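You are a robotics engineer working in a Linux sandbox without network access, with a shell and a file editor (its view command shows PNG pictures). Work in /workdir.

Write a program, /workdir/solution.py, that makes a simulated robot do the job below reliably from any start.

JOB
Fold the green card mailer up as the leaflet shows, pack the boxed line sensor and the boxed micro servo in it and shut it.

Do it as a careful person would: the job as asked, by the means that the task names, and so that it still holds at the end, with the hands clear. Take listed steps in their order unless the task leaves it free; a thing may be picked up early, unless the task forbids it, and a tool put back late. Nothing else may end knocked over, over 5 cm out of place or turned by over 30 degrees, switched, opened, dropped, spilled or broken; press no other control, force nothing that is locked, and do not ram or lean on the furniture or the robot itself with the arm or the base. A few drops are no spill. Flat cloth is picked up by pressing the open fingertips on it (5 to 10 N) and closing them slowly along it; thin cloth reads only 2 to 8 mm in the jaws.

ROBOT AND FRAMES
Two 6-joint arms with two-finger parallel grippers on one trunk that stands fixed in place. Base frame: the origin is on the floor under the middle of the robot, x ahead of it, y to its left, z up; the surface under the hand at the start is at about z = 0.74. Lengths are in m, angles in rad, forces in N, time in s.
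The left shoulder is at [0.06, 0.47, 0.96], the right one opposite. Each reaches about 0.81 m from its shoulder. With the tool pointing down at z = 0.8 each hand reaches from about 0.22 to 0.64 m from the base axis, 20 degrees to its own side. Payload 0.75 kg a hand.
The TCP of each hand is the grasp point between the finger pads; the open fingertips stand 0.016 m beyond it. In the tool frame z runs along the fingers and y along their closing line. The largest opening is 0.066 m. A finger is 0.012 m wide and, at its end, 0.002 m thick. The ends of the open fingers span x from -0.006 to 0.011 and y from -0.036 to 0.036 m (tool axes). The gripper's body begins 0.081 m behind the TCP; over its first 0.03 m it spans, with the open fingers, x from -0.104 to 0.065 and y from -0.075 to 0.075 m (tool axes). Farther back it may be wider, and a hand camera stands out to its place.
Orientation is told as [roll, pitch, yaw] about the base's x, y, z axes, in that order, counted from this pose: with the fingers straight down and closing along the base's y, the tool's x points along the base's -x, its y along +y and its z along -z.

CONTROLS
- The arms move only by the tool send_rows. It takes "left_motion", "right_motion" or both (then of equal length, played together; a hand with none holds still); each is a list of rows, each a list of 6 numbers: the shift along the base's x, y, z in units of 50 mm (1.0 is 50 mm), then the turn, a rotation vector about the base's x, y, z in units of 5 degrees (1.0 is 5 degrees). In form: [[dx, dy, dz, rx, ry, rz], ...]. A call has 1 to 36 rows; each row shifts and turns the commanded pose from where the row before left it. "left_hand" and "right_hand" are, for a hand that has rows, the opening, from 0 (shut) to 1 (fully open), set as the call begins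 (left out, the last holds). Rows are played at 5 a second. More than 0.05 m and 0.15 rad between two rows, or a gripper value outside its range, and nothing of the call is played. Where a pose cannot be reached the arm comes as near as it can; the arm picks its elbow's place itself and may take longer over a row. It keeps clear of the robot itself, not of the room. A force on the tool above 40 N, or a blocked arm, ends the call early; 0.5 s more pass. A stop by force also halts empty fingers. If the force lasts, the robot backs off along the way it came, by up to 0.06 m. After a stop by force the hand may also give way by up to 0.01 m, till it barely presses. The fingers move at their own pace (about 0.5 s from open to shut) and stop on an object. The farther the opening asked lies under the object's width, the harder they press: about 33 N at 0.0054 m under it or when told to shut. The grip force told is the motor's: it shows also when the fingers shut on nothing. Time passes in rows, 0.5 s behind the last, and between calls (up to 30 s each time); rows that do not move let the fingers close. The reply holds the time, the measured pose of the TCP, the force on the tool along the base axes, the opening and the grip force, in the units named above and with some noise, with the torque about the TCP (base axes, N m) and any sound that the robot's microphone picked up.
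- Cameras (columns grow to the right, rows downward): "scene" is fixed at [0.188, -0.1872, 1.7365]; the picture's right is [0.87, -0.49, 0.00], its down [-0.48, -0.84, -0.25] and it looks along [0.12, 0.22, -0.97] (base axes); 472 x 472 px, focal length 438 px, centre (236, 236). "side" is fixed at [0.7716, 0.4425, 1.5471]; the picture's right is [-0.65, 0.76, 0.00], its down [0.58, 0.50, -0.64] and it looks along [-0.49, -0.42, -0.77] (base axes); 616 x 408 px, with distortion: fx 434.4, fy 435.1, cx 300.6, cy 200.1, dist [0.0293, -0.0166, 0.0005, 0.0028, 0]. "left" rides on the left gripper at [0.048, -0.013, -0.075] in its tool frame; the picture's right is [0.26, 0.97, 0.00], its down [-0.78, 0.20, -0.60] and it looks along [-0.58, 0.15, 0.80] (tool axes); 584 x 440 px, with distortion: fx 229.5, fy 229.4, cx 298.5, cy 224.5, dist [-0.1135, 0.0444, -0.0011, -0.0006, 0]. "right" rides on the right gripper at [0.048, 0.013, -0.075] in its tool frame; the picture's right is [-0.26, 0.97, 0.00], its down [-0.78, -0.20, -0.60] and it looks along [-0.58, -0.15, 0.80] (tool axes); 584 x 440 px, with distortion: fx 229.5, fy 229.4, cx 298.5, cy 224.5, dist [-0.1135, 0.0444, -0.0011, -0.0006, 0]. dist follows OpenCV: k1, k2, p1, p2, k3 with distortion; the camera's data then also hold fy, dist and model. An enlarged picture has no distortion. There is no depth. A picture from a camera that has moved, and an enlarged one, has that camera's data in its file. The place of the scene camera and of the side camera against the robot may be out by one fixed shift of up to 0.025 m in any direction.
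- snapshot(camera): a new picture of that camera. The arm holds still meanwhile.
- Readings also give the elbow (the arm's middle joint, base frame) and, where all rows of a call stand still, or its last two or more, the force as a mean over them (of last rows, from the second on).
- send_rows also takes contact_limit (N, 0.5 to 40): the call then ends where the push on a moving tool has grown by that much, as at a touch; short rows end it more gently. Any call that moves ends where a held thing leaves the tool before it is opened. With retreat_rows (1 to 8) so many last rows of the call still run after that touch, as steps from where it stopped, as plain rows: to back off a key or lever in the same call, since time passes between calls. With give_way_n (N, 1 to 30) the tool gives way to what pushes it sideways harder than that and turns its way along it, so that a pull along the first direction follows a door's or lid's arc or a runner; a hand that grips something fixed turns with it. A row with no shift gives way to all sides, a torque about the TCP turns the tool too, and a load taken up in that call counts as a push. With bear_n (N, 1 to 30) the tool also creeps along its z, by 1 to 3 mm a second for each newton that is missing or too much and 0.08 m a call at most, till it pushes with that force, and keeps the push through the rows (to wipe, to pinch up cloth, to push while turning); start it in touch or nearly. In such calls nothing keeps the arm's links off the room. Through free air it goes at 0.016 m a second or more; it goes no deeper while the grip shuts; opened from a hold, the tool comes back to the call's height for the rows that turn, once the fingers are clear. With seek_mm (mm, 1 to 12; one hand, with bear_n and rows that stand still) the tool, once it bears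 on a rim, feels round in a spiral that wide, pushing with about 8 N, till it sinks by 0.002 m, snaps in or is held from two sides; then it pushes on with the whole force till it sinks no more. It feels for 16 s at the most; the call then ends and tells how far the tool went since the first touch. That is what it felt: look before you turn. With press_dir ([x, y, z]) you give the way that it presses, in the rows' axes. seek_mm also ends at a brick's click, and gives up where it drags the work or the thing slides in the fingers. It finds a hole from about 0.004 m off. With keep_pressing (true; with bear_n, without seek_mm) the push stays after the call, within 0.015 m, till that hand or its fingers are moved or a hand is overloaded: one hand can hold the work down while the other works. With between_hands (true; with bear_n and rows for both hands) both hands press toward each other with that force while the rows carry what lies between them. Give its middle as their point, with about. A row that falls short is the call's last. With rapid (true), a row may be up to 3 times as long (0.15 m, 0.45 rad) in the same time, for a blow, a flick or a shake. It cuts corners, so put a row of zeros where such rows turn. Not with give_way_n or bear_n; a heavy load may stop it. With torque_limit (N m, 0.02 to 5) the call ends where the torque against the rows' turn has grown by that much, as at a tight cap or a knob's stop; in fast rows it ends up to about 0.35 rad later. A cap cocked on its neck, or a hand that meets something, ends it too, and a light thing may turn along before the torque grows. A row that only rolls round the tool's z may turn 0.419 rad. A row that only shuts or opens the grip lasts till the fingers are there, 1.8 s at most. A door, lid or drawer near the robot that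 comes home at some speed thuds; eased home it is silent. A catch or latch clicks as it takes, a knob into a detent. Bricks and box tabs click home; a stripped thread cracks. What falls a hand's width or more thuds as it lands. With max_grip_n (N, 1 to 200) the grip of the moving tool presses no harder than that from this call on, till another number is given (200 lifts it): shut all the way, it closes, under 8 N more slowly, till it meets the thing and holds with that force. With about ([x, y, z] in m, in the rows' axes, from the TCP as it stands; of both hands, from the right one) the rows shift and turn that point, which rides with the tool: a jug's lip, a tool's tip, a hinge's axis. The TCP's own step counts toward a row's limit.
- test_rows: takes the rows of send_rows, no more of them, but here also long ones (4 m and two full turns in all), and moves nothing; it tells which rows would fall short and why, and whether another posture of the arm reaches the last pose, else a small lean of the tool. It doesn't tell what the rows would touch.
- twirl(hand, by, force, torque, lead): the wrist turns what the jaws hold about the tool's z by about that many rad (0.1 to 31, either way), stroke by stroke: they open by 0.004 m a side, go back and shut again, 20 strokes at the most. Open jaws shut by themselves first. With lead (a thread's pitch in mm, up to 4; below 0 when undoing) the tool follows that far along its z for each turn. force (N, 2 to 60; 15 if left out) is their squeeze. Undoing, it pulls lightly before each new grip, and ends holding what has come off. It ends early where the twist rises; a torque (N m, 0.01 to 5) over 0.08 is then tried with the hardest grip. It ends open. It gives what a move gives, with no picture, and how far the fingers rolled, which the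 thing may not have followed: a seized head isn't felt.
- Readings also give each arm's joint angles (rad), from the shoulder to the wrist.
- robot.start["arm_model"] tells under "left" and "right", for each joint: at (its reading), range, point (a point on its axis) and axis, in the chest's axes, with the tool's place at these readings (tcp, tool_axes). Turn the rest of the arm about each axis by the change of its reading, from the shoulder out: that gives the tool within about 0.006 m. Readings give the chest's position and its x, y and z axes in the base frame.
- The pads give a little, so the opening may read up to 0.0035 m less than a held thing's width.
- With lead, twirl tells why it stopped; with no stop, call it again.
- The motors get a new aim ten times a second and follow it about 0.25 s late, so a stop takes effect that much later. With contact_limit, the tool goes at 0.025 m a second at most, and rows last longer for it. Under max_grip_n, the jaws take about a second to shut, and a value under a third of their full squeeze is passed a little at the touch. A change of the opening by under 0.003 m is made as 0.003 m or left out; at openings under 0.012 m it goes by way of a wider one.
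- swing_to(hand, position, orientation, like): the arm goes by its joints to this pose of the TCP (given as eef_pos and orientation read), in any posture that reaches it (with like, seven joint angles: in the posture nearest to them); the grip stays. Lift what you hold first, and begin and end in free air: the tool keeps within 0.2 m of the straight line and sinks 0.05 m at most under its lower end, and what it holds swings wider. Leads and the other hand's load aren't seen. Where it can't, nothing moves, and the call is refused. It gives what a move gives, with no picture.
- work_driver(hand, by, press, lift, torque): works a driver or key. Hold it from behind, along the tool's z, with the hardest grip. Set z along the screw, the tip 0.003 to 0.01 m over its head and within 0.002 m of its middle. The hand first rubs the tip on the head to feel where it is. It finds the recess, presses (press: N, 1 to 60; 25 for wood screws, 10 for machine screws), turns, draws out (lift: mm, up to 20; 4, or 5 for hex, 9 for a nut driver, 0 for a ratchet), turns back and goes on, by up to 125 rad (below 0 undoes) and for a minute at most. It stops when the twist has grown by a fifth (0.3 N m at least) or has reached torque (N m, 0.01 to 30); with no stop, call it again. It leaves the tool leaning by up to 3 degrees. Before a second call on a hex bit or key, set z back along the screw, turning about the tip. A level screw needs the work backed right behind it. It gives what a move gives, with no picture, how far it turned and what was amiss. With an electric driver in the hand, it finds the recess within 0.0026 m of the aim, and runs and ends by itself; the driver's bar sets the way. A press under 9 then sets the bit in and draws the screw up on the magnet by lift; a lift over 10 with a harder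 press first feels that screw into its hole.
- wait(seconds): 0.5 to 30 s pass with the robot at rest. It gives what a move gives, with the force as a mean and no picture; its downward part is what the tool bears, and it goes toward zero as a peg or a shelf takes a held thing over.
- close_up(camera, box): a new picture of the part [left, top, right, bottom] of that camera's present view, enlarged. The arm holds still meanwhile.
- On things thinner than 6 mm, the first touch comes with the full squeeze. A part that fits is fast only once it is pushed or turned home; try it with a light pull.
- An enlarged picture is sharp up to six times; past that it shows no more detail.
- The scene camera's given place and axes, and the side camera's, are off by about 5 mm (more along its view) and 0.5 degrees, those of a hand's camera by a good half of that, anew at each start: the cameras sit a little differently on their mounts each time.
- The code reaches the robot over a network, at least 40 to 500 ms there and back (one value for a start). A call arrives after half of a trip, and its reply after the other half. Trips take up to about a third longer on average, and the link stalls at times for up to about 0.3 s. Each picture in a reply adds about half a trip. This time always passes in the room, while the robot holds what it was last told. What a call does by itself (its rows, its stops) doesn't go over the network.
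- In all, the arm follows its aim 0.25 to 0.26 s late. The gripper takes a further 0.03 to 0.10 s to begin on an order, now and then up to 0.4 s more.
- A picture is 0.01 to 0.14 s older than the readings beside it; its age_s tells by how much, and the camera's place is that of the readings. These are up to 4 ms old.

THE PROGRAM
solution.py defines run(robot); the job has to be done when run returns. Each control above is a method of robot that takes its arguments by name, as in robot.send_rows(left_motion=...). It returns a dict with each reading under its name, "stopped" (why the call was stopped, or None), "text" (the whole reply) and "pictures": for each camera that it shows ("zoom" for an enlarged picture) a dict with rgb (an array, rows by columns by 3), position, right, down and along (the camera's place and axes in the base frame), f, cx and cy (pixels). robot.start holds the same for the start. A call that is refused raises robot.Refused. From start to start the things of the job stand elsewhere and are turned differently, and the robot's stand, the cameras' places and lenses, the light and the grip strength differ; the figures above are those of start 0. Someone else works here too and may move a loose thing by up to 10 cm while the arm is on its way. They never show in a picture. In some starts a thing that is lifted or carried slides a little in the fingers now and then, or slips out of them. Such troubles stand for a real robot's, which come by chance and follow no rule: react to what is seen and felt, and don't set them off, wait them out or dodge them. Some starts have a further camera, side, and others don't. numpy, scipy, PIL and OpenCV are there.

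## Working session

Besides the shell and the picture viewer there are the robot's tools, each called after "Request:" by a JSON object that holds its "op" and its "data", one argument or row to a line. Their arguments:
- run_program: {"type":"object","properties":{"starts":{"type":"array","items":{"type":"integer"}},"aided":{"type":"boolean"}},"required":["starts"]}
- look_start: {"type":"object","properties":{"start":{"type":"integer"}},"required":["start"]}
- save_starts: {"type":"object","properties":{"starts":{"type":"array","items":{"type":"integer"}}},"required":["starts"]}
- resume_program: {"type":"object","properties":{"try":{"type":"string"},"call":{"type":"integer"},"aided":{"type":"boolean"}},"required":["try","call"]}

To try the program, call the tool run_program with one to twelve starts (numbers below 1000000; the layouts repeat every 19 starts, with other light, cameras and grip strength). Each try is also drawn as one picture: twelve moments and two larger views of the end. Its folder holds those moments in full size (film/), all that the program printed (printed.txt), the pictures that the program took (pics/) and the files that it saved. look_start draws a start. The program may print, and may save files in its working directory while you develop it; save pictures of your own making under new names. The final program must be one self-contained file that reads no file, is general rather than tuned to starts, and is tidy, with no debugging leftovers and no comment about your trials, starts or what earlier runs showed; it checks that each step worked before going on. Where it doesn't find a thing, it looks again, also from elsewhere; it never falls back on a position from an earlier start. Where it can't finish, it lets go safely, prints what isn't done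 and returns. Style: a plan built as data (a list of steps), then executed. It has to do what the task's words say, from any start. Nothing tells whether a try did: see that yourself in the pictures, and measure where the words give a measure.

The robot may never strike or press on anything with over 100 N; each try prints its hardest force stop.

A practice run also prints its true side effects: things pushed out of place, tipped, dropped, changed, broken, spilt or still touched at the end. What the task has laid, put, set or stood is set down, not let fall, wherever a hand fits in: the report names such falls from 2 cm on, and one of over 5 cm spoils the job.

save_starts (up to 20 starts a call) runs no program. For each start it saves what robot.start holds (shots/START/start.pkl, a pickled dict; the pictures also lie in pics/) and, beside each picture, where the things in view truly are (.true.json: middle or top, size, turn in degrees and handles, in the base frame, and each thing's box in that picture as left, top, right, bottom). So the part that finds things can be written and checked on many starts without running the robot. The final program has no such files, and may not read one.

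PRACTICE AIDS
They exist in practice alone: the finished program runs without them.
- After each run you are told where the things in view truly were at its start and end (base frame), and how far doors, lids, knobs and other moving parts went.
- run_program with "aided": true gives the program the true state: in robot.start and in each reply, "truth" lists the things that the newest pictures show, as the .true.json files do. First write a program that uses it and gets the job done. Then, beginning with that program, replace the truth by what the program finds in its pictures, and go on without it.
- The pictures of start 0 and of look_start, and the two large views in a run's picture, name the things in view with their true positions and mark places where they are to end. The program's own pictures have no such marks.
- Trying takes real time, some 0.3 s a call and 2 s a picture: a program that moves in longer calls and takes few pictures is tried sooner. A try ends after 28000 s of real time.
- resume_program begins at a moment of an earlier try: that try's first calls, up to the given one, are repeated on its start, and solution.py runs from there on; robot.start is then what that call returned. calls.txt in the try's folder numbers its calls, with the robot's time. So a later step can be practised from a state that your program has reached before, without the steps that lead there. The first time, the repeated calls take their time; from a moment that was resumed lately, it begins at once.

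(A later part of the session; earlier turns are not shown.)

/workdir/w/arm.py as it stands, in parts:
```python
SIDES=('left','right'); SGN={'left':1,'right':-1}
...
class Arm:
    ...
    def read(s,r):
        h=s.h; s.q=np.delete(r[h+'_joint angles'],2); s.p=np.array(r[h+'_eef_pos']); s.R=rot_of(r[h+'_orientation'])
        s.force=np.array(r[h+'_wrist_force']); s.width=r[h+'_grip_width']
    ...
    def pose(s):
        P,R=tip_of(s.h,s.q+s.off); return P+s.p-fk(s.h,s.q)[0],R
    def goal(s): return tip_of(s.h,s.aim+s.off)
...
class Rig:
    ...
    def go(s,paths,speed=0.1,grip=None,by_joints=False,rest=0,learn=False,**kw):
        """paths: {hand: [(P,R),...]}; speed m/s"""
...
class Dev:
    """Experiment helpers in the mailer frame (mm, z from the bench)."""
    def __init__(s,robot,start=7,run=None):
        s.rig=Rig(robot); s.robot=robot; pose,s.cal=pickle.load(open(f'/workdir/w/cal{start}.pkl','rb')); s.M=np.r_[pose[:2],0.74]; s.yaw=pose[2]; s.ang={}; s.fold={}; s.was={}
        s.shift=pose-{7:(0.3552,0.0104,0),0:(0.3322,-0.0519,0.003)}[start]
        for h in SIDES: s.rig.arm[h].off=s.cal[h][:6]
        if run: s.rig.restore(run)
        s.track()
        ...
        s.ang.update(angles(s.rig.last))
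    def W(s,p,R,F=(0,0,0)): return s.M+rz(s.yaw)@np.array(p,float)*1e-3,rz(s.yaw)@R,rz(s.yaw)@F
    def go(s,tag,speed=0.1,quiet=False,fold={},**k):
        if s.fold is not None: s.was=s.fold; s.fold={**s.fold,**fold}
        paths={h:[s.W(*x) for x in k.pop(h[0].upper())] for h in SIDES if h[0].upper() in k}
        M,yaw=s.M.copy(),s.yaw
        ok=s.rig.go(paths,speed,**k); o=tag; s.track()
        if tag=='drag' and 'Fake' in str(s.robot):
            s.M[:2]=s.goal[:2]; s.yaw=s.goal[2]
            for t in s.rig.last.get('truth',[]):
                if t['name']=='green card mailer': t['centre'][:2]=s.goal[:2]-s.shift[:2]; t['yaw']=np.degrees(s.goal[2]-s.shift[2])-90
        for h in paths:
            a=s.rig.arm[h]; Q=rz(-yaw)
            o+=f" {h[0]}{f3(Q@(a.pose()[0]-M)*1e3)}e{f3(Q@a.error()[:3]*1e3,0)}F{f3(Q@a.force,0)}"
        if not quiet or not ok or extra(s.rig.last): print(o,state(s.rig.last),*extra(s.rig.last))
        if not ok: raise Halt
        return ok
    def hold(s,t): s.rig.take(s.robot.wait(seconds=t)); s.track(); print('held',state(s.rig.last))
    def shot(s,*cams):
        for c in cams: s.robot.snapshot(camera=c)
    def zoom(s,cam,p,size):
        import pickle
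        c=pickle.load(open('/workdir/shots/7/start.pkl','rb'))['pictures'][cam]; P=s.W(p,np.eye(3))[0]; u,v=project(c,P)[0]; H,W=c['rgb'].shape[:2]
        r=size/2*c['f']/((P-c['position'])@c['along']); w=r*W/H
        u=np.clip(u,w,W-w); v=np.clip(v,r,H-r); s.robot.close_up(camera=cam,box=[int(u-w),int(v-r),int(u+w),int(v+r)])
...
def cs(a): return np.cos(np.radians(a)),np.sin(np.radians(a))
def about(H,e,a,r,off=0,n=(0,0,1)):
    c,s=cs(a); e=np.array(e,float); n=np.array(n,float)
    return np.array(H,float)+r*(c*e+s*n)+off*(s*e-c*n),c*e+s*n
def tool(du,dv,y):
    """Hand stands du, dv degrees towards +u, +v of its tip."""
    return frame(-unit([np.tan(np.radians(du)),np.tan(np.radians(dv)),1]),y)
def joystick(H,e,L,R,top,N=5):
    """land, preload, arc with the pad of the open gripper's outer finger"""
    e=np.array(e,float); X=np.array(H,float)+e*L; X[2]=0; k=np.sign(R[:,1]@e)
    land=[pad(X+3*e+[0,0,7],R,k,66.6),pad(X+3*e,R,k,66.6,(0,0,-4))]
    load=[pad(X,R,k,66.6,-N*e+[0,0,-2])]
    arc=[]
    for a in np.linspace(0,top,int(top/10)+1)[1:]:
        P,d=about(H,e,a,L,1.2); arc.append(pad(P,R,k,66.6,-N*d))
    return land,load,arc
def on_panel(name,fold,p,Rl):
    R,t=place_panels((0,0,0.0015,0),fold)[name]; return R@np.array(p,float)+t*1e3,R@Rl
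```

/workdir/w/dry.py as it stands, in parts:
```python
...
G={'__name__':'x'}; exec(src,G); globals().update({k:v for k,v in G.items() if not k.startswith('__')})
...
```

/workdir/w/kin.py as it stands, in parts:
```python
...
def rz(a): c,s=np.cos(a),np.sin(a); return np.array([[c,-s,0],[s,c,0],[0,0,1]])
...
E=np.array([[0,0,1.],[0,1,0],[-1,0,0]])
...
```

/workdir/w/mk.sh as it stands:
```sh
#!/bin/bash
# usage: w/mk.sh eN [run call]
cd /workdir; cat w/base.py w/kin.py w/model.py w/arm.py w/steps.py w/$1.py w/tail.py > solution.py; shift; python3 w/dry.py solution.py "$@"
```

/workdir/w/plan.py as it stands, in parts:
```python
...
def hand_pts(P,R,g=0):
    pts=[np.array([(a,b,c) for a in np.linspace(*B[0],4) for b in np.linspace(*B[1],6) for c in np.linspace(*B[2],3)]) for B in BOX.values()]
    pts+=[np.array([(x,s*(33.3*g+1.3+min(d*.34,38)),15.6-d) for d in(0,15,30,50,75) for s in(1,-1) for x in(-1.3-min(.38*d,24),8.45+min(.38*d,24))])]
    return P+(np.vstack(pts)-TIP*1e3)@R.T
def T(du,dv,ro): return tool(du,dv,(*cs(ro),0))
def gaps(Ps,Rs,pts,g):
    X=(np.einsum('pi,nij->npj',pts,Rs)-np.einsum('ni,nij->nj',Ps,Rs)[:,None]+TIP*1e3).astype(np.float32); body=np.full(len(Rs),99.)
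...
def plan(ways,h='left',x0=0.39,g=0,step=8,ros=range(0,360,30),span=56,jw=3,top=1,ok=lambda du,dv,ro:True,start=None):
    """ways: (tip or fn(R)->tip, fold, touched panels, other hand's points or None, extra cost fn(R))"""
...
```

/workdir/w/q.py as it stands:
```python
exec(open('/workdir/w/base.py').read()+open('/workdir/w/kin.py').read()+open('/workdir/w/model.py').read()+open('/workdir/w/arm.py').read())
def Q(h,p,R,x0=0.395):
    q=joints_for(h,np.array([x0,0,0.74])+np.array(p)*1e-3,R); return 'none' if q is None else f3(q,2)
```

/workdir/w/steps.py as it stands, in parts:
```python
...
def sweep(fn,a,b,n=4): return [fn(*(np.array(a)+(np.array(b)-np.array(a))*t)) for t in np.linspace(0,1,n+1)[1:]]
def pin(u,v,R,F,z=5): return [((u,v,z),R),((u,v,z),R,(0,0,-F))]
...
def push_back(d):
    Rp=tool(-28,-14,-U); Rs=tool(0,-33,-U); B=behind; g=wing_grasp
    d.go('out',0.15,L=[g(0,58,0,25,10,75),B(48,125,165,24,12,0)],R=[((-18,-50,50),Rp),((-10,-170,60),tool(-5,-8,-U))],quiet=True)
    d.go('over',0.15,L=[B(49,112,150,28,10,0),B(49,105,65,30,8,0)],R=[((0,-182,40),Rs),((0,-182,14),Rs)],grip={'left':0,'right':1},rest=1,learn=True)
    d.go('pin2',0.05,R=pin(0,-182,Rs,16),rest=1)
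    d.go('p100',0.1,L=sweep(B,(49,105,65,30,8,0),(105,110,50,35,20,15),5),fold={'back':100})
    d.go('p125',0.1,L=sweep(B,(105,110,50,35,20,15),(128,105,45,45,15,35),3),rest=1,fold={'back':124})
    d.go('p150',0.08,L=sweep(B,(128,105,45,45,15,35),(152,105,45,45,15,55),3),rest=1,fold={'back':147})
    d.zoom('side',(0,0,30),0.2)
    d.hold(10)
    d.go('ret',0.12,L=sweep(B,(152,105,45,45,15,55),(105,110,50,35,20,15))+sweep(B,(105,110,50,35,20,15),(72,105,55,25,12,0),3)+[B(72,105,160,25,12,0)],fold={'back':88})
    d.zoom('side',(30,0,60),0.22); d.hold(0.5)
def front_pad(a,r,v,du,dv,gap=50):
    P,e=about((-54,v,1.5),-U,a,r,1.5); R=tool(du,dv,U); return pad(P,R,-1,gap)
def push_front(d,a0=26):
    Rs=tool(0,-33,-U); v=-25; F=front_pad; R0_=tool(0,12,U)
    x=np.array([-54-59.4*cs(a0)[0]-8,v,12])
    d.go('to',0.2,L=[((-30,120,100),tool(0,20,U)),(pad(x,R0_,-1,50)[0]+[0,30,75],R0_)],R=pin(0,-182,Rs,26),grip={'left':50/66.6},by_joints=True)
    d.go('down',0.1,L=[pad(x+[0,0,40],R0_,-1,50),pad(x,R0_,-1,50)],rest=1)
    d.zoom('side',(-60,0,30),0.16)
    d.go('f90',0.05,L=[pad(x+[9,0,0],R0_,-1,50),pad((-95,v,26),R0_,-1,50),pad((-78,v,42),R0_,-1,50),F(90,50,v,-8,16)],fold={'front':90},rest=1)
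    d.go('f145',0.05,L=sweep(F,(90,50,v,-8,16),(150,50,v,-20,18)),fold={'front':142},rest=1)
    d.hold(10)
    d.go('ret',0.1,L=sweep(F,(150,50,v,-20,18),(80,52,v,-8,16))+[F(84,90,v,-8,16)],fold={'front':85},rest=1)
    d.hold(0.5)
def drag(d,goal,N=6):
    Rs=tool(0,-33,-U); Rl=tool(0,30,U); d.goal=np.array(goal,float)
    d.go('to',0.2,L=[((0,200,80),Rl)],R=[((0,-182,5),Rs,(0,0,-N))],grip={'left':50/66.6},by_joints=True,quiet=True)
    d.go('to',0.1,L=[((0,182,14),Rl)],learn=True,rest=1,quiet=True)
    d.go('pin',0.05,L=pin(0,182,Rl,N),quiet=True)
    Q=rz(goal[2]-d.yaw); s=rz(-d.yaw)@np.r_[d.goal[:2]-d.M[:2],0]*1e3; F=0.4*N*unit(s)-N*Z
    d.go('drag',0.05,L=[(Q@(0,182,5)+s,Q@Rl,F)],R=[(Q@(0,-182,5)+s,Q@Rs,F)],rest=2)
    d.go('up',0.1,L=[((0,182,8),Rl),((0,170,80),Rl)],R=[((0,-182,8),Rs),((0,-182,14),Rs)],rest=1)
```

```bash
cd /workdir; python3 - <<'E'
s=open('w/arm.py').read()
s=s.replace("    def W(s,p,R,F=(0,0,0)): return","    def W(s,p,R,F=(0,0,0)):\n        if s.side<0: m=np.diag([1.,-1,1]); p,R,F=m@np.array(p,float),m@R@m,m@np.array(F,float)\n        return")
s=s.replace("s.ang={}; s.fold={}","s.side=1; s.ang={}; s.fold={}")
s=s.replace("""        if s.fold is not None: s.was""","""        if s.side<0:
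            k={{'L':'R','R':'L'}.get(a,a):b for a,b in k.items()}; fold={{'L':'R','R':'L'}.get(a[0],a[0])+a[1:]:b for a,b in fold.items()}
            if 'grip' in k: k['grip']={SIDES[a=='left']:b for a,b in k['grip'].items()}
        if s.fold is not None: s.was""")
s=s.replace("    def shot(s","""    def hand(s,k): return s.rig.arm[SIDES[(k=='R')==(s.side>0)]]
    def tip(s,k): return np.array([1,s.side,1])*(rz(-s.yaw)@(s.hand(k).pose()[0]-s.M))*1e3
    def reach(s,tag,k,P,R,F=(0,0,0),axes=(1,1,1),n=2):
        x=np.array(P,float)
        for _ in range(n):
            e=(s.tip(k)-P)*axes
            if np.linalg.norm(e)<1.2: break
            x=x-np.clip(e,-12,12); s.go(tag,0.03,**{k:[(x,R,F)]},rest=1)
    def shot(s""")
s=s.replace("def joystick(","def T(du,dv,ro): return tool(du,dv,(*cs(ro),0))\ndef joystick(")
open('w/arm.py','w').write(s)
E
cat >> w/steps.py <<'E'
def ear_tip(name,wall,a,r,z,R,f=0):
    g=-1 if name[1]=='f' else 1
    P,Q=on_panel(name,{'front':wall,'back':wall,name:a},(g*(54+z),89.9+r,0),np.eye(3)); n=-Q[:,2]
    return P+n*(1.5+4.85*abs(n@R[:,0])+1.3*abs(n@R[:,1])),R,-f*n
def base_pin(d):
    Rp=T(-8,0,270); p=d.tip('R')
    d.go('lift',0.15,R=[(p+[0,0,4],np.diag([1,d.side,1])@rz(-d.yaw)@d.hand('R').goal()[1]@np.diag([1,d.side,1]))],quiet=True)
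def ears(d,top=143):
    Rp=T(-8,0,270); Rf=T(-6,48,35); Rb=T(-29,48,35); E=lambda n,a,R,f=0,w=88:ear_tip(n,w,a,33,24,R,f)
    d.go('to',0.2,L=[((-75,170,90),T(0,25,20)),((-78,135,50),Rf)],R=[((-10,-160,90),T(-4,-15,225)),((-4,-35,85),Rp)],grip={'left':0,'right':0.75},by_joints=True,quiet=True)
    d.go('down',0.1,L=[E('Lfear',-18,Rf,0,82)],R=[((-4,-35,14),Rp)],learn=True,rest=1,quiet=True)
    d.go('pin',0.05,R=pin(-4,-35,Rp,22),quiet=True)
    for n,R in(('Lfear',Rf),('Lbear',Rb)):
        if n=='Lbear': d.go('round',0.15,L=[((-10,135,35),Rf),((30,170,30),Rb),((80,165,26),Rb),E(n,-25,Rb,0,81)],rest=1,learn=True,quiet=True)
        d.zoom('side',(0,90*d.side,30),0.13)
        d.go('e70',0.05,L=[E(n,a,R,2) for a in(0,25,50,75)],fold={n:75})
        d.go('e145',0.05,L=[E(n,a,R,2.5) for a in(100,120,top)],fold={n:top},rest=1)
        d.reach('fix','L',*E(n,top,R,2.5))
        d.hold(9)
        d.go('ret',0.08,L=[E(n,a,R) for a in(120,95,65)],fold={n:86},rest=1)
    d.go('away',0.15,L=[((20,160,50),Rf)],R=[((-4,-35,8),Rp),((-4,-35,85),Rp)])
E
cat > w/e16.py <<'E'
def main(robot):
    d=Dev(robot,run='026_start7'); d.fold={'front':83,'back':81,'lid':5,'Lwing':28}
    d.go('up',0.15,L=[((-66,0,110),T(-8,16,0))],R=[((0,-182,8),T(0,-33,180)),((0,-182,40),T(0,-33,180))],quiet=True)
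    ears(d); d.shot('scene')
    d.side=-1; ears(d); d.shot('scene','side')
E
cat runs/026_start7/calls.txt | tail -3;  head -2 runs/026_start7/calls.txt; V=-v w/mk.sh e16 026_start7 47
```

```text
45 124.0 s wait
46 126.1 s send_rows
47 127.3 s wait
1 2.4 s send_rows
2 4.2 s send_rows
sim time 217from 127.3
up n=10  l[1.10 0.54 1.50 -0.06 0.77 -0.42] r[0.51 0.47 2.02 0.95 0.61 -1.90]
to n=15  l[0.69 0.41 2.34 1.86 0.58 -2.20] r[1.01 0.72 1.22 -0.19 1.13 -2.09]
down n=5 lfinger-Lfear=1 l[0.71 0.52 2.27 1.95 0.59 -2.28] r[1.01 0.84 1.26 -0.20 0.98 -2.06]
pin n=9 lfinger-Lfear=1 r[1.01 0.85 1.26 -0.20 0.96 -2.06]
e70 n=6  l[0.67 0.58 2.09 1.73 0.56 -2.06]
e145 n=6 lfinger-Lfear=3 l[0.76 0.61 2.01 1.77 0.51 -2.01]
ret n=4  l[0.66 0.57 2.11 1.74 0.57 -2.08]
round n=9 lfinger-Lbear=-3 l[0.59 0.66 1.96 2.07 0.46 -2.41]
e70 n=7 lfinger-Lbear=-3 l[0.71 0.60 2.09 2.34 0.46 -2.60]
e145 n=5  l[0.77 0.65 1.97 2.34 0.39 -2.54]
ret n=4  l[0.69 0.60 2.10 2.32 0.47 -2.59]
away n=10  l[0.47 0.52 2.06 1.44 0.66 -1.91] r[1.01 0.72 1.22 -0.19 1.13 -2.09]
to n=24  l[1.02 0.71 1.24 -0.21 1.08 -2.03] r[0.67 0.41 2.32 1.85 0.63 -2.23]
down n=5 rfinger-Rfear=1 l[1.02 0.83 1.28 -0.22 0.93 -2.00] r[0.69 0.53 2.25 1.94 0.64 -2.31]
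pin n=9 rfinger-Rfear=1 l[1.02 0.85 1.28 -0.22 0.91 -2.00]
e70 n=6  r[0.65 0.59 2.06 1.72 0.62 -2.09]
e145 n=6 rfinger-Rfear=3 r[0.74 0.62 1.99 1.76 0.56 -2.04]
ret n=4  r[0.64 0.58 2.09 1.73 0.62 -2.11]
round n=9 rfinger-Rbear=-3 r[0.58 0.67 1.93 2.06 0.51 -2.43]
e70 n=7 rfinger-Rbear=-3 r[0.69 0.61 2.07 2.32 0.51 -2.62]
e145 n=5  r[0.75 0.66 1.95 2.33 0.44 -2.56]
ret n=4  r[0.67 0.61 2.08 2.30 0.52 -2.62]
away n=10  l[1.02 0.71 1.24 -0.21 1.08 -2.03] r[0.45 0.54 2.03 1.43 0.71 -1.95]
```

Request:
{"op": "resume_program", "data": {
  "try": "026_start7",
  "call": 47,
  "aided": true
}}

```text
start 7: the program ran to its end; ended at 233 s after 41 calls; force stops 0; side effects: none; picture: runs/027_start7/film.png
truly, at the start (base frame, m): green card mailer middle [0.355, 0.01, 0.741], turned -90.0 degrees; boxed line sensor middle [0.456, -0.285, 0.748], turned -122.0 degrees; green card mailer inside top [0.359, 0.01, 0.743], turned -90.0 degrees; boxed micro servo middle [0.414, 0.328, 0.748], turned -103.0 degrees; green card mailer left outer wall middle [0.355, 0.133, 0.741], turned to -0.0 degrees (shut 90.0, open 0.0); green card mailer left wall top middle [0.355, 0.166, 0.741], turned to 0.0 degrees (shut 90.0, open 0.0); green card mailer left front ear middle [0.273, 0.124, 0.741], turned to -0.0 degrees (shut 90.0, open 0.0); green card mailer left inner wall middle [0.355, 0.199, 0.741], turned to 0.0 degrees (shut 90.0, open 0.0); green card mailer left back ear middle [0.437, 0.124, 0.741], turned to 0.0 degrees (shut 90.0, open 0.0); green card mailer right wall top middle [0.355, -0.145, 0.741], turned to 0.0 degrees (shut 90.0, open 0.0); green card mailer right outer wall middle [0.355, -0.113, 0.741], turned to -0.0 degrees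 (shut 90.0, open 0.0); green card mailer right inner wall middle [0.355, -0.178, 0.741], turned to 0.0 degrees (shut 90.0, open 0.0); green card mailer right front ear middle [0.273, -0.103, 0.741], turned to -0.0 degrees (shut 90.0, open 0.0); green card mailer front wall middle [0.272, 0.01, 0.741], turned to 0.0 degrees (shut 90.0, open 0.0); green card mailer right back ear middle [0.438, -0.103, 0.741], turned to 0.0 degrees (shut 90.0, open 0.0); green card mailer back wall middle [0.439, 0.01, 0.741], turned to -0.0 degrees (shut 90.0, open 0.0)
truly, at the end (base frame, m): green card mailer middle [0.389, 0.008, 0.741], turned -88.0 degrees; boxed line sensor middle [0.456, -0.285, 0.748], turned -122.0 degrees; green card mailer inside top [0.393, 0.008, 0.743], turned -88.0 degrees; boxed micro servo middle [0.414, 0.328, 0.748], turned -103.0 degrees; green card mailer right wall top middle [0.396, -0.148, 0.742], turned to -0.7 degrees (shut 90.0, open 0.0); green card mailer right inner wall middle [0.397, -0.18, 0.742], turned to 0.6 degrees (shut 90.0, open 0.0); green card mailer right back ear middle [0.437, -0.091, 0.775], turned to 60.9 degrees (shut 90.0, open 0.0); green card mailer right outer wall middle [0.394, -0.115, 0.742], turned to 0.1 degrees (shut 90.0, open 0.0); green card mailer left front ear middle [0.344, 0.099, 0.776], turned to 82.8 degrees (shut 90.0, open 0.0); green card mailer right front ear middle [0.352, -0.087, 0.776], turned to 82.6 degrees (shut 90.0, open 0.0); green card mailer front wall middle [0.326, 0.005, 0.769], turned to 71.0 degrees (shut 90.0, open 0.0); green card mailer left back ear middle [0.426, 0.104, 0.776], turned to 78.3 degrees (shut 90.0, open 0.0); green card mailer lid middle [0.474, 0.012, 0.848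], turned to 4.7 degrees (shut 90.0, open 0.0); green card mailer right lid wing middle [0.479, -0.092, 0.849], turned to 0.3 degrees (shut 90.0, open 0.0); green card mailer back wall middle [0.452, 0.011, 0.77], turned to 71.3 degrees (shut 90.0, open 0.0); green card mailer left lid wing middle [0.46, 0.112, 0.851], turned to 28.5 degrees (shut 90.0, open 0.0)
truly, parts that move: green card mailer left outer wall turns from 90 (shut) to 0 (open) degrees: -0 at the start, -0 to 0.3 on the way, 0.3 at the end; green card mailer left wall top turns from 90 (shut) to 0 (open) degrees: 0 at the start, -0.1 to 0 on the way, 0 at the end; green card mailer left front ear turns from 90 (shut) to 0 (open) degrees: -0 at the start, -6.8 to 159.3 on the way, 82.8 at the end; green card mailer left inner wall turns from 90 (shut) to 0 (open) degrees: 0 at the start, 0 to 0.1 on the way, 0.1 at the end; green card mailer left back ear turns from 90 (shut) to 0 (open) degrees: 0 at the start, -0.5 to 138 on the way, 78.3 at the end; green card mailer right wall top turns from 90 (shut) to 0 (open) degrees: 0 at the start, -0.8 to 0 on the way, -0.7 at the end; green card mailer right outer wall turns from 90 (shut) to 0 (open) degrees: -0 at the start, -0.1 to 0.1 on the way, 0.1 at the end; green card mailer right inner wall turns from 90 (shut) to 0 (open) degrees: 0 at the start, 0 to 0.9 on the way, 0.6 at the end
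100 Lfrontear=83 Llidwing=28 Rfrontear=-1 Rtop=-1 back=84 front=73
e145 l[30.4 61.4 29.0]e[-1 -5 3]F[-3 3 2] M[386 -2 741]-90/0 Lbackear=138 Lfrontear=83 Llidwing=28 Rfrontear=-1 Rtop=-1 back=73 front=73 lid=5
fix l[32.7 65.8 27.0]e[1 -6 4]F[1 -0 2] M[386 -2 741]-90/0 Lbackear=137 Lfrontear=83 Llidwing=28 Rfrontear=-1 back=73 front=73 lid=5
fix l[32.5 67.0 25.3]e[2 -5 3]F[-0 -1 2] M[386 -2 741]-90/0 Lbackear=136 Lfrontear=83 Llidwing=28 Rfrontear=-1 back=73 front=73 lid=5
held M[386 -2 741]-90/0 Lbackear=134 Lfrontear=83 Llidwing=28 Rfrontear=-1 back=73 front=73 lid=5
ret l[23.1 101.7 26.2]e[-4 -6 -0]F[2 -3 -3] M[386 -2 741]-90/0 Lbackear=79 Lfrontear=83 Llidwing=28 Rfrontear=-1 Rtop=-1 back=73 front=73
away l[17.0 154.8 50.8]e[-3 -5 1]F[-1 -1 -3] r[-3.3 -35.1 82.1]e[1 -0 -3]F[0 -1 -2] M[386 -3 741]-90/0 Lbackear=78 Lfrontear=83 Llidwing=28 Rfrontear=-1 back=73 front=73 lid=5
e70 r[-25.4 -100.5 28.9]e[-1 3 2]F[-2 -4 1] M[389 4 741]-89/0 Lbackear=78 Lfrontear=83 Rfrontear=76 Rtop=-1 back=73 front=89
e145 r[-43.2 -59.3 27.9]e[-10 6 2]F[-1 -3 1] M[389 4 741]-89/0 Lbackear=78 Lfrontear=83 Rfrontear=159 Rtop=-1 back=73 front=73 lid=5
fix r[-33.3 -64.4 25.6]e[-11 7 1]F[-3 -2 2] M[389 4 741]-89/0 Lbackear=78 Lfrontear=83 Rfrontear=139 Rtop=-1 back=73 front=73 lid=5
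held M[389 4 741]-89/0 Lbackear=78 Lfrontear=83 Rfrontear=138 Rtop=-1 back=73 front=73 lid=5
ret r[-26.0 -109.2 26.7]e[1 -1 0]F[2 2 -2] M[389 4 741]-89/0 Lbackear=78 Lfrontear=83 Rfrontear=83 Rtop=-1 back=73 front=73
e70 r[12.2 -84.3 28.4]e[-12 18 2]F[3 2 -2] M[389 7 741]-88/0 Lbackear=78 Lfrontear=83 Rbackear=100 Rfrontear=83 Rtop=-1 back=83 front=73
e145 r[24.8 -52.9 32.3]e[-6 14 6]F[-3 -2 2] M[389 7 741]-88/0 Lbackear=78 Lfrontear=83 Rbackear=129 Rfrontear=96 Rtop=-1 back=72 front=73 lid=5
fix r[24.9 -52.6 32.1]e[-13 26 12]F[-4 3 6] M[389 7 741]-88/0 Lbackear=78 Lfrontear=83 Rbackear=130 Rfrontear=95 Rtop=-1 back=73 front=73 lid=5
fix r[23.6 -53.9 32.1]e[-20 37 18]F[-5 6 8] M[389 7 741]-88/0 Lbackear=78 Lfrontear=83 Rbackear=128 Rfrontear=94 Rtop=-1 back=73 front=72 lid=5
held M[389 7 741]-88/0 Lbackear=78 Lfrontear=83 Rbackear=127 Rfrontear=94 Rtop=-1 back=73 front=72 lid=5
ret r[15.6 -90.5 32.6]e[-11 17 6]F[-2 1 0] M[389 7 741]-88/0 Lbackear=78 Lfrontear=83 Rbackear=80 Rfrontear=83 Rtop=-1 back=71 front=71
away l[-3.4 33.9 81.7]e[1 -1 -3]F[0 -0 -2] r[15.0 -150.6 49.3]e[-5 9 -1]F[-0 1 -3] M[389 8 741]-88/0 Lbackear=78 Lfrontear=83 Llidwing=28 Rbackear=61 Rfrontear=83 Rtop=-1 back=71 front=71 lid=5
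```

```bash
cd /workdir; head -12 runs/027_start7/printed.txt | cut -c1-150; ls runs/027_start7/pics/*.png | tail -8
```

```text
e70 l[-27.2 100.8 30.1]e[-3 -2 4]F[-2 4 2] M[386 -1 741]-90/0 Lfrontear=76 Llidwing=28 Rfrontear=-1 Rtop=-1 back=81 front=91
e145 l[-44.2 58.2 26.9]e[-11 -7 1]F[-0 4 2] M[386 -1 741]-90/0 Lfrontear=159 Llidwing=28 Rfrontear=-1 Rtop=-1 back=81 front=73 lid=5
fix l[-33.0 63.2 25.8]e[-12 -9 0]F[-2 2 2] M[386 -1 741]-90/0 Lfrontear=138 Llidwing=28 Rfrontear=-1 Rtop=-1 back=81 front=73
fix l[-33.2 64.2 25.6]e[-12 -10 -0]F[1 -1 -2] M[386 -1 741]-90/0 Lfrontear=137 Llidwing=28 Rfrontear=-1 Rtop=-1 back=81 front=73
held M[386 -1 741]-90/0 Lfrontear=135 Llidwing=28 Rfrontear=-1 Rtop=-1 back=81 front=73
ret l[-25.3 105.7 27.3]e[2 -3 1]F[3 -2 -3] M[386 -1 741]-90/0 Lfrontear=83 Llidwing=28 Rfrontear=-1 Rtop=-1 back=81 front=73
e70 l[15.7 87.3 29.1]e[-8 -15 3]F[1 -1 -2] M[386 -2 741]-90/0 Lbackear=100 Lfrontear=83 Llidwing=28 Rfrontear=-1 Rtop=-1 back=84 front=73
e145 l[30.4 61.4 29.0]e[-1 -5 3]F[-3 3 2] M[386 -2 741]-90/0 Lbackear=138 Lfrontear=83 Llidwing=28 Rfrontear=-1 Rtop=-1 back=73 front=73 lid=5
fix l[32.7 65.8 27.0]e[1 -6 4]F[1 -0 2] M[386 -2 741]-90/0 Lbackear=137 Lfrontear=83 Llidwing=28 Rfrontear=-1 back=73 front=73 lid=5
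fix l[32.5 67.0 25.3]e[2 -5 3]F[-0 -1 2] M[386 -2 741]-90/0 Lbackear=136 Lfrontear=83 Llidwing=28 Rfrontear=-1 back=73 front=73 lid=5
held M[386 -2 741]-90/0 Lbackear=134 Lfrontear=83 Llidwing=28 Rfrontear=-1 back=73 front=73 lid=5
ret l[23.1 101.7 26.2]e[-4 -6 -0]F[2 -3 -3] M[386 -2 741]-90/0 Lbackear=79 Lfrontear=83 Llidwing=28 Rfrontear=-1 Rtop=-1 back=73 front=73
runs/027_start7/pics/074_zoom.png
runs/027_start7/pics/084_zoom.png
runs/027_start7/pics/094_scene.png
runs/027_start7/pics/099_zoom.png
runs/027_start7/pics/107_zoom.png
runs/027_start7/pics/117_scene.png
runs/027_start7/pics/118_side.png
```

View /workdir/runs/027_start7/film.png

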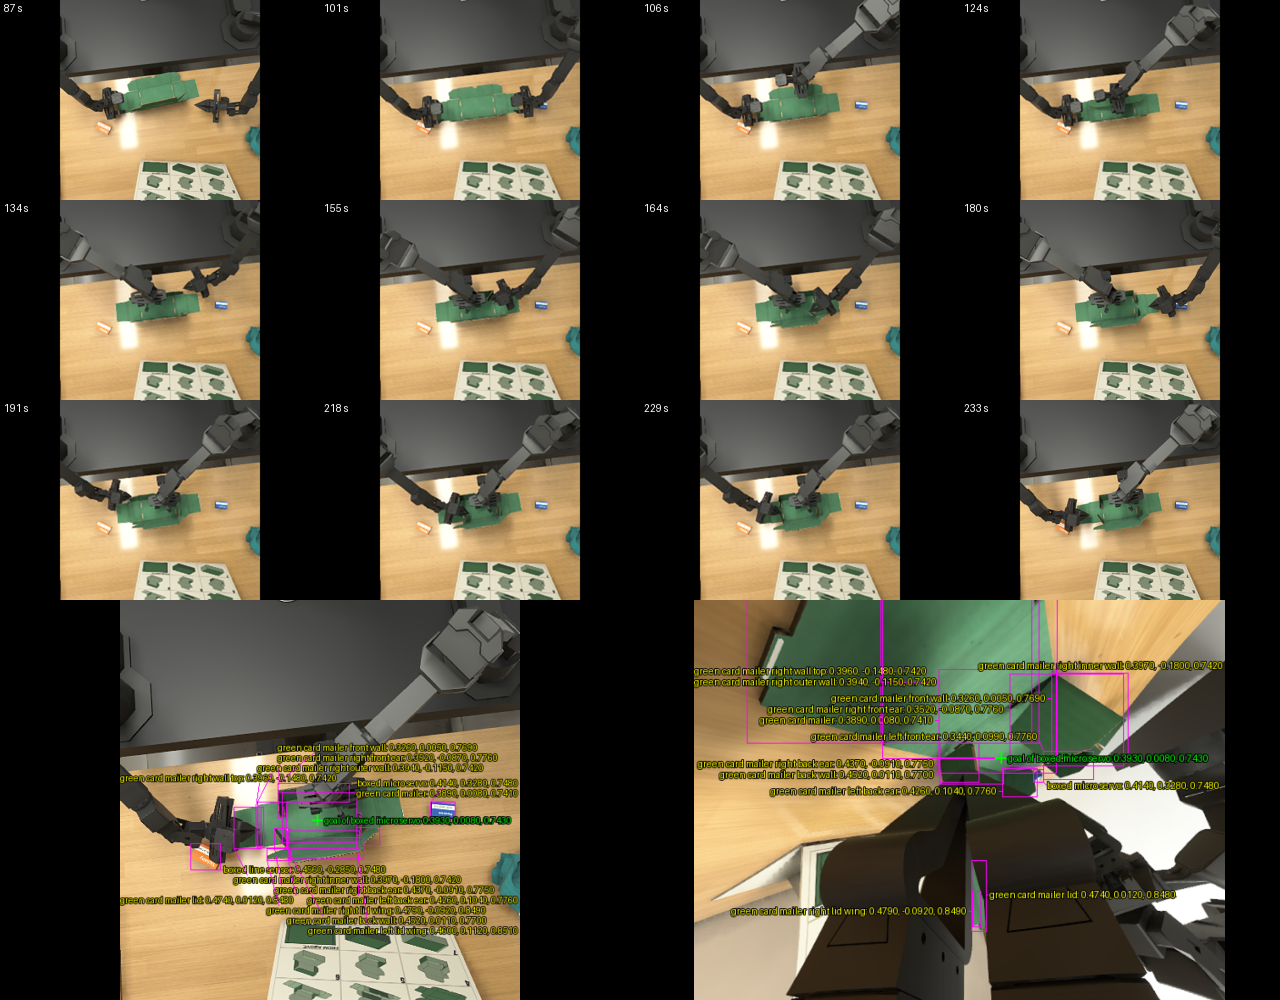

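```bash
cd /workdir
python3 - <<'E'
s=open('w/steps.py').read()
a=s.index("    d.go('p150'"); b=s.index("def front_pad")
s=s[:a]+'''    press_back(d)
def press_back(d,top=150):
    B=behind; Rw=B(140,52,45,50,15,50)[1]
    def W(b,r,f=0): P,e=about((54.1,45,1.5),U,b,r,3.5); return P,Rw,-f*np.cross(V,e)
    d.go('slide',0.08,L=[W(131,80),W(135,52,2)],fold={'back':135},rest=1)
    d.go('p150',0.04,L=[W(142,52,4),W(top,52,8)],rest=1,fold={'back':top})
    d.zoom('side',(0,0,30),0.2)
    d.reach('fix','L',*W(top,52,8),n=3)
    d.hold(10)
    d.go('ret',0.1,L=[W(138,52,2),W(128,75),B(112,105,50,38,20,20)]+sweep(B,(112,105,50,38,20,20),(72,105,55,25,12,0),3)+[B(72,105,160,25,12,0)],fold={'back':88})
'''+s[b:]
a=s.index("    d.go('f145'"); b=s.index("def drag")
s=s[:a]+'''    def G(a,du,f): P,R,_=F(a,50,v,du,16); c,s=cs(a); return P,R,f*np.array([s,0,c])
    d.go('f145',0.05,L=[G(110,-12,3),G(130,-16,3.5),G(142,-20,5),G(150,-20,8)],fold={'front':150},rest=1)
    d.reach('fix','L',*G(150,-20,8),n=3)
    d.hold(10)
    d.go('ret',0.1,L=sweep(F,(150,50,v,-20,18),(76,52,v,-8,16))+[F(80,90,v,-8,16)],fold={'front':88},rest=1)
'''+s[b:]
s=s.replace("F(90,50,v,-8,16)],fold={'front':90},rest=1)","F(90,50,v,-8,16)[:2]+(2.5*U,)],fold={'front':90})")
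a=s.index("def base_pin")
s=s[:a]+'''def ears(d,top=143):
    Rp=T(-8,0,270); Rf=T(-6,48,35); Rb=T(-22,46,35); E=lambda n,a,R,f=0,z=24:ear_tip(n,88,a,33,z,R,f)
    d.go('to',0.2,L=[((-10,180,100),T(0,25,20)),((60,185,60),Rb)],R=[((-10,-160,90),T(-4,-15,225)),((-4,-35,85),Rp)],grip={'left':0,'right':0.75},by_joints=True,quiet=True)
    d.go('down',0.1,L=[((82,165,27),Rb)],R=[((-4,-35,14),Rp)],learn=True,rest=1,quiet=True)
    d.go('pin',0.05,R=pin(-4,-35,Rp,22),L=[E('Lbear',-25,Rb)],quiet=True)
    for n,R in(('Lbear',Rb),('Lfear',Rf)):
        if n=='Lfear': d.go('round',0.15,L=[((5,135,30),Rf),((-30,170,30),Rf),((-78,165,26),Rf),E(n,-22,Rf)],quiet=True)
        d.zoom('side',(0,90*d.side,30),0.13)
        d.go('e145',0.05,L=[E(n,a,R,1) for a in(0,25,50,75)]+[E(n,100,R,1,22),E(n,120,R,1,18),E(n,top,R,1,14)],fold={n:top},rest=1)
        d.reach('fix','L',*E(n,top,R,1,14))
        d.hold(9)
        d.go('ret',0.08,L=[E(n,120,R,0,13),E(n,95,R,0,13),E(n,70,R,0,16)+(0,)][:2]+[(E(n,95,R,0,13)[0]+[0,25,3],R)],fold={n:86},rest=1)
    d.go('away',0.15,L=[((-10,165,50),Rf)],R=[((-4,-35,8),Rp),((-4,-35,85),Rp)])
'''
open('w/steps.py','w').write(s)
E
cat > w/e17.py <<'E'
def main(robot):
    d=Dev(robot,run='024_start7'); d.fold={'front':26,'back':124,'lid':4,'Lwing':28}
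    press_back(d); drag(d,(0.395,0,0)); push_front(d)
    d.go('up',0.15,L=[((-66,0,110),T(-8,16,0))],R=[((0,-182,8),T(0,-33,180)),((0,-182,40),T(0,-33,180))],quiet=True)
    ears(d); d.side=-1; ears(d); d.shot('scene','side')
E
grep -n . runs/024_start7/calls.txt | sed -n 27,30p; w/mk.sh e17 024_start7 28
```

```text
27:27 69.2 s send_rows
28:28 70.7 s send_rows
29:29 72.3 s send_rows
30:30 72.5 s close_up
sim time 212from 70.7
slide n=5 lfinger-lid=-5 lfinger-Lwing=-4 l[0.74 0.65 1.78 1.06 0.71 1.46]
p150 n=4 lfinger-lid=-4 lfinger-Lwing=-3 l[0.76 0.66 1.80 1.10 0.68 1.42]
drag n=11 ld405-Lwing=7 l[0.53 0.57 1.98 0.91 0.51 -1.84] r[0.50 0.58 1.98 1.04 0.58 -2.02]
to n=15 rpod-tuck=0 l[0.42 0.50 2.05 1.58 0.53 -2.06] r[0.99 0.74 1.18 -0.18 1.15 -2.10]
down n=5 rpod-lid=8 l[0.45 0.65 1.92 1.63 0.52 -2.09] r[0.99 0.86 1.22 -0.20 0.99 -2.08]
pin n=13 lfinger-Lbear=-4 l[0.56 0.68 1.86 1.69 0.45 -2.05] r[0.99 0.87 1.22 -0.20 0.98 -2.07]
e145 n=11 ld405-lid=0 ld405-tuck=5 lfinger-Lbear=0 ld405-Lwing=0 lfinger-Lwing=-2 l[0.72 0.69 1.88 1.95 0.37 -2.19]
ret n=5 ld405-lid=8 ld405-Lwing=0 l[0.64 0.62 2.04 1.99 0.45 -2.32]
e145 n=11 ld405-Lwing=6 lfinger-Lfear=-2 l[0.74 0.65 1.97 1.74 0.52 -2.00]
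ret n=5 ld405-Lwing=2 l[0.61 0.61 2.06 1.67 0.59 -2.06]
away n=10 rpod-tuck=7 l[0.47 0.49 2.13 1.49 0.65 -1.98] r[0.99 0.74 1.18 -0.18 1.15 -2.10]
to n=24 lpod-tuck=0 lfinger-Lwing=-1 rrail-tuck=0 rpod-tuck=0 l[1.00 0.74 1.20 -0.20 1.10 -2.05] r[0.41 0.51 2.04 1.60 0.58 -2.10]
down n=5 lpod-lid=8 l[1.00 0.85 1.23 -0.21 0.95 -2.03] r[0.43 0.65 1.91 1.65 0.57 -2.13]
pin n=13 rd405-Rwing=5 rfinger-Rbear=-4 l[1.00 0.87 1.23 -0.22 0.93 -2.03] r[0.55 0.68 1.85 1.71 0.50 -2.09]
e145 n=11 rd405-lid=0 rd405-tuck=5 rfinger-Rbear=0 rd405-Rwing=0 r[0.71 0.69 1.87 1.97 0.42 -2.23]
ret n=5 rd405-lid=8 rd405-Rwing=0 r[0.62 0.62 2.03 2.01 0.50 -2.37]
e145 n=11 rfinger-Rfear=-2 r[0.73 0.66 1.96 1.76 0.57 -2.04]
away n=10 lpod-tuck=7 l[1.00 0.74 1.20 -0.20 1.10 -2.05] r[0.46 0.50 2.12 1.51 0.70 -2.02]
```

```bash
cd /workdir; cat > w/p1.py <<'E'
exec(open('/workdir/w/plan.py').read())
F={'front':88,'back':88,'lid':2}
other=hand_pts(np.array([0,-35,4]),T(-15,0,270),.75)
for w in(28,10):
  for n in('Lbear','Lfear'):
    print(n,w); f={**F,'Lwing':w}
    if n=='Lfear': f['Lbear']=84
    plan([(lambda R,a=a,z=z:ear_tip(n,f,a,33,z,R),{**f,n:a},[n],other,None) for a,z in((0,26),(35,26),(70,24),(105,20),(145,15))],ok=lambda du,dv,ro:dv>=0,step=6,span=54,ros=range(0,360,20),x0=.395)
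E
python3 w/p1.py
```

```text
Lbear 28
cost 15.2: (-24, 54, 80) c23 f-6 q[1.9 0.7 -1.7] | (-18, 54, 80) c27 f-1 q[1.9 0.7 -1.6] | (-18, 54, 80) c21 f0 q[1.9 0.7 -1.6] | (-18, 54, 80) c15 f0 q[2.0 0.7 -1.6] | (-12, 54, 80) c5 f0 q[1.8 0.7 -1.4]
Lfear 28
cost 3.0: (-18, 48, 20) c34 f-1 q[2.3 0.6 -2.8] | (-18, 48, 20) c35 f0 q[2.2 0.6 -2.7] | (-12, 48, 20) c34 f0 q[1.9 0.6 -2.4] | (-6, 48, 20) c24 f0 q[1.7 0.6 -2.2] | (0, 48, 20) c14 f0 q[1.6 0.6 -2.1]
Lbear 10
cost 8.2: (-18, 54, 100) c25 f-5 q[1.8 0.7 -1.0] | (-18, 54, 100) c26 f0 q[1.9 0.7 -1.1] | (-18, 54, 100) c23 f0 q[1.9 0.7 -1.1] | (-18, 54, 100) c18 f0 q[2.0 0.7 -1.1] | (-18, 54, 100) c9 f0 q[2.0 0.6 -1.0]
Lfear 10
cost 3.0: (-18, 48, 20) c34 f-1 q[2.3 0.6 -2.8] | (-18, 48, 20) c35 f0 q[2.2 0.6 -2.7] | (-12, 48, 20) c34 f0 q[1.9 0.6 -2.4] | (-6, 48, 20) c25 f0 q[1.7 0.6 -2.2] | (0, 48, 20) c14 f0 q[1.6 0.6 -2.1]
```

```bash
cd /workdir; python3 - <<'E'
s=open('w/steps.py').read()
a=s.index("def ears")
s=s[:a]+'''def ears(d,top=143,nudge=False):
    Rp=T(-14,0,270); Rf=T(-10,48,30); Rb=T(-20,53,85); E=lambda n,a,R,f=0,w=88:ear_tip(n,w,a,33,23,R,f)
    d.go('to',0.2,L=[((-30,190,90),T(-5,30,40)),((60,185,60),Rb)],R=[((-30,-170,90),T(-10,-10,240)),((-12,-35,85),Rp)],grip={'left':0,'right':0.75},by_joints=True,quiet=True)
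    d.go('down',0.1,L=[((82,165,27),Rb)],R=[((-2,-35,14),Rp)],learn=True,rest=1,quiet=True)
    d.go('pin',0.05,R=pin(-2,-35,Rp,22),L=[E('Lbear',-25,Rb)],quiet=True)
    for n,R in(('Lbear',Rb),('Lfear',Rf)):
        if n=='Lfear': d.go('round',0.15,L=[((5,135,30),Rf),((-30,170,30),Rf),((-78,165,26),Rf),E(n,-22,Rf)],quiet=True)
        d.zoom('side',(0,90*d.side,30),0.13)
        d.go('e145',0.05,L=[E(n,a,R,1) for a in(0,25,50,75)]+[E(n,100,R,1,85),E(n,120,R,1,81),E(n,top,R,1,79)],fold={n:top,'back':79},rest=1)
        d.reach('fix','L',*E(n,top,R,1,79))
        d.hold(9)
        d.go('ret',0.08,L=[E(n,120,R,0,80),E(n,95,R,0,80),(E(n,95,R)[0]+[0,30,0],R)],fold={n:86},rest=1)
    if nudge:
        d.go('nf',0.12,L=[((-50,150,45),Rf),((-85,110,45),Rf),((-80,70,45),Rf),((-57,70,45),Rf)],rest=1,fold={'front':90})
        d.go('nb',0.15,L=[((-80,80,45),Rf),((-70,160,60),Rf),((95,170,85),T(0,50,30)),((98,95,85),T(10,50,30))],quiet=True)
        d.go('nb',0.06,L=[((54,95,85),T(10,50,30))],rest=1,fold={'back':88})
        d.go('nb',0.15,L=[((80,100,85),T(10,50,30)),((80,175,90),T(0,50,30))],quiet=True)
    d.go('away',0.15,L=[((0,175,70),Rf)],R=[((-2,-35,8),Rp),((-12,-35,85),Rp)])
'''
open('w/steps.py','w').write(s)
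E
sed -i 's/d.side=-1; ears(d)/d.side=-1; ears(d,nudge=True)/' w/e17.py; w/mk.sh e17 024_start7 28
```

```text
sim time 223from 70.7
slide n=5 lfinger-lid=-5 lfinger-Lwing=-4 l[0.74 0.65 1.78 1.06 0.71 1.46]
p150 n=4 lfinger-lid=-4 lfinger-Lwing=-3 l[0.76 0.66 1.80 1.10 0.68 1.42]
drag n=11 ld405-Lwing=7 l[0.53 0.57 1.98 0.91 0.51 -1.84] r[0.50 0.58 1.98 1.04 0.58 -2.02]
pin n=13 lfinger-Lbear=-4 l[0.50 0.74 1.83 1.71 0.62 -1.34] r[1.02 0.85 1.29 -0.32 0.89 -1.96]
e145 n=11 lfinger-Lbear=-2 ld405-Lwing=0 l[0.66 0.71 1.86 1.89 0.54 -1.40]
e145 n=11 lfinger-front=-0 lfinger-Lfear=-3 l[0.77 0.60 2.02 1.84 0.48 -2.14]
pin n=13 rfinger-Rbear=-3 l[1.04 0.84 1.31 -0.34 0.84 -1.91] r[0.49 0.74 1.82 1.73 0.67 -1.39]
e145 n=11 rfinger-Rbear=-4 rd405-Rwing=0 r[0.64 0.71 1.85 1.91 0.59 -1.44]
ret n=5 rd405-Rwing=1 r[0.55 0.66 2.02 1.94 0.68 -1.58]
e145 n=11 rfinger-front=-0 rfinger-Rfear=-3 r[0.75 0.61 2.01 1.86 0.53 -2.19]
nb n=5 rfinger-Rwing=-8 r[0.49 0.68 1.58 1.08 0.94 -1.51]
```

```bash
cd /workdir; sed -i 's/Rb=T(-20,53,85)/Rb=T(-31,48,32)/' w/steps.py; w/mk.sh e17 024_start7 28 2>&1 | tail -n +5
```

```text
pin n=13 lfinger-Lbear=-4 l[0.59 0.67 1.93 2.09 0.45 -2.46] r[1.02 0.85 1.29 -0.32 0.89 -1.96]
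e145 n=11 lfinger-Lbear=-3 l[0.76 0.66 1.93 2.33 0.37 -2.57]
e145 n=11 lfinger-front=-0 lfinger-Lfear=-3 l[0.77 0.60 2.02 1.84 0.48 -2.14]
pin n=13 rfinger-Rbear=-1 l[1.04 0.84 1.31 -0.34 0.84 -1.91] r[0.58 0.68 1.92 2.11 0.50 -2.51]
e145 n=11 rfinger-Rbear=-4 r[0.74 0.67 1.92 2.35 0.42 -2.62]
e145 n=11 rfinger-front=-0 rfinger-Rfear=-3 r[0.75 0.61 2.01 1.86 0.53 -2.19]
nb n=5 rfinger-Rwing=-8 r[0.49 0.68 1.58 1.08 0.94 -1.51]
sim time 222
```

```bash
cd /workdir; sed -i 's/L=\[((54,95,85),T(10,50,30))\]/L=[((57,95,85),T(10,50,30))]/' w/steps.py; w/mk.sh e17 024_start7 28 2>&1 | tail -1
```

```text
sim time 222
```

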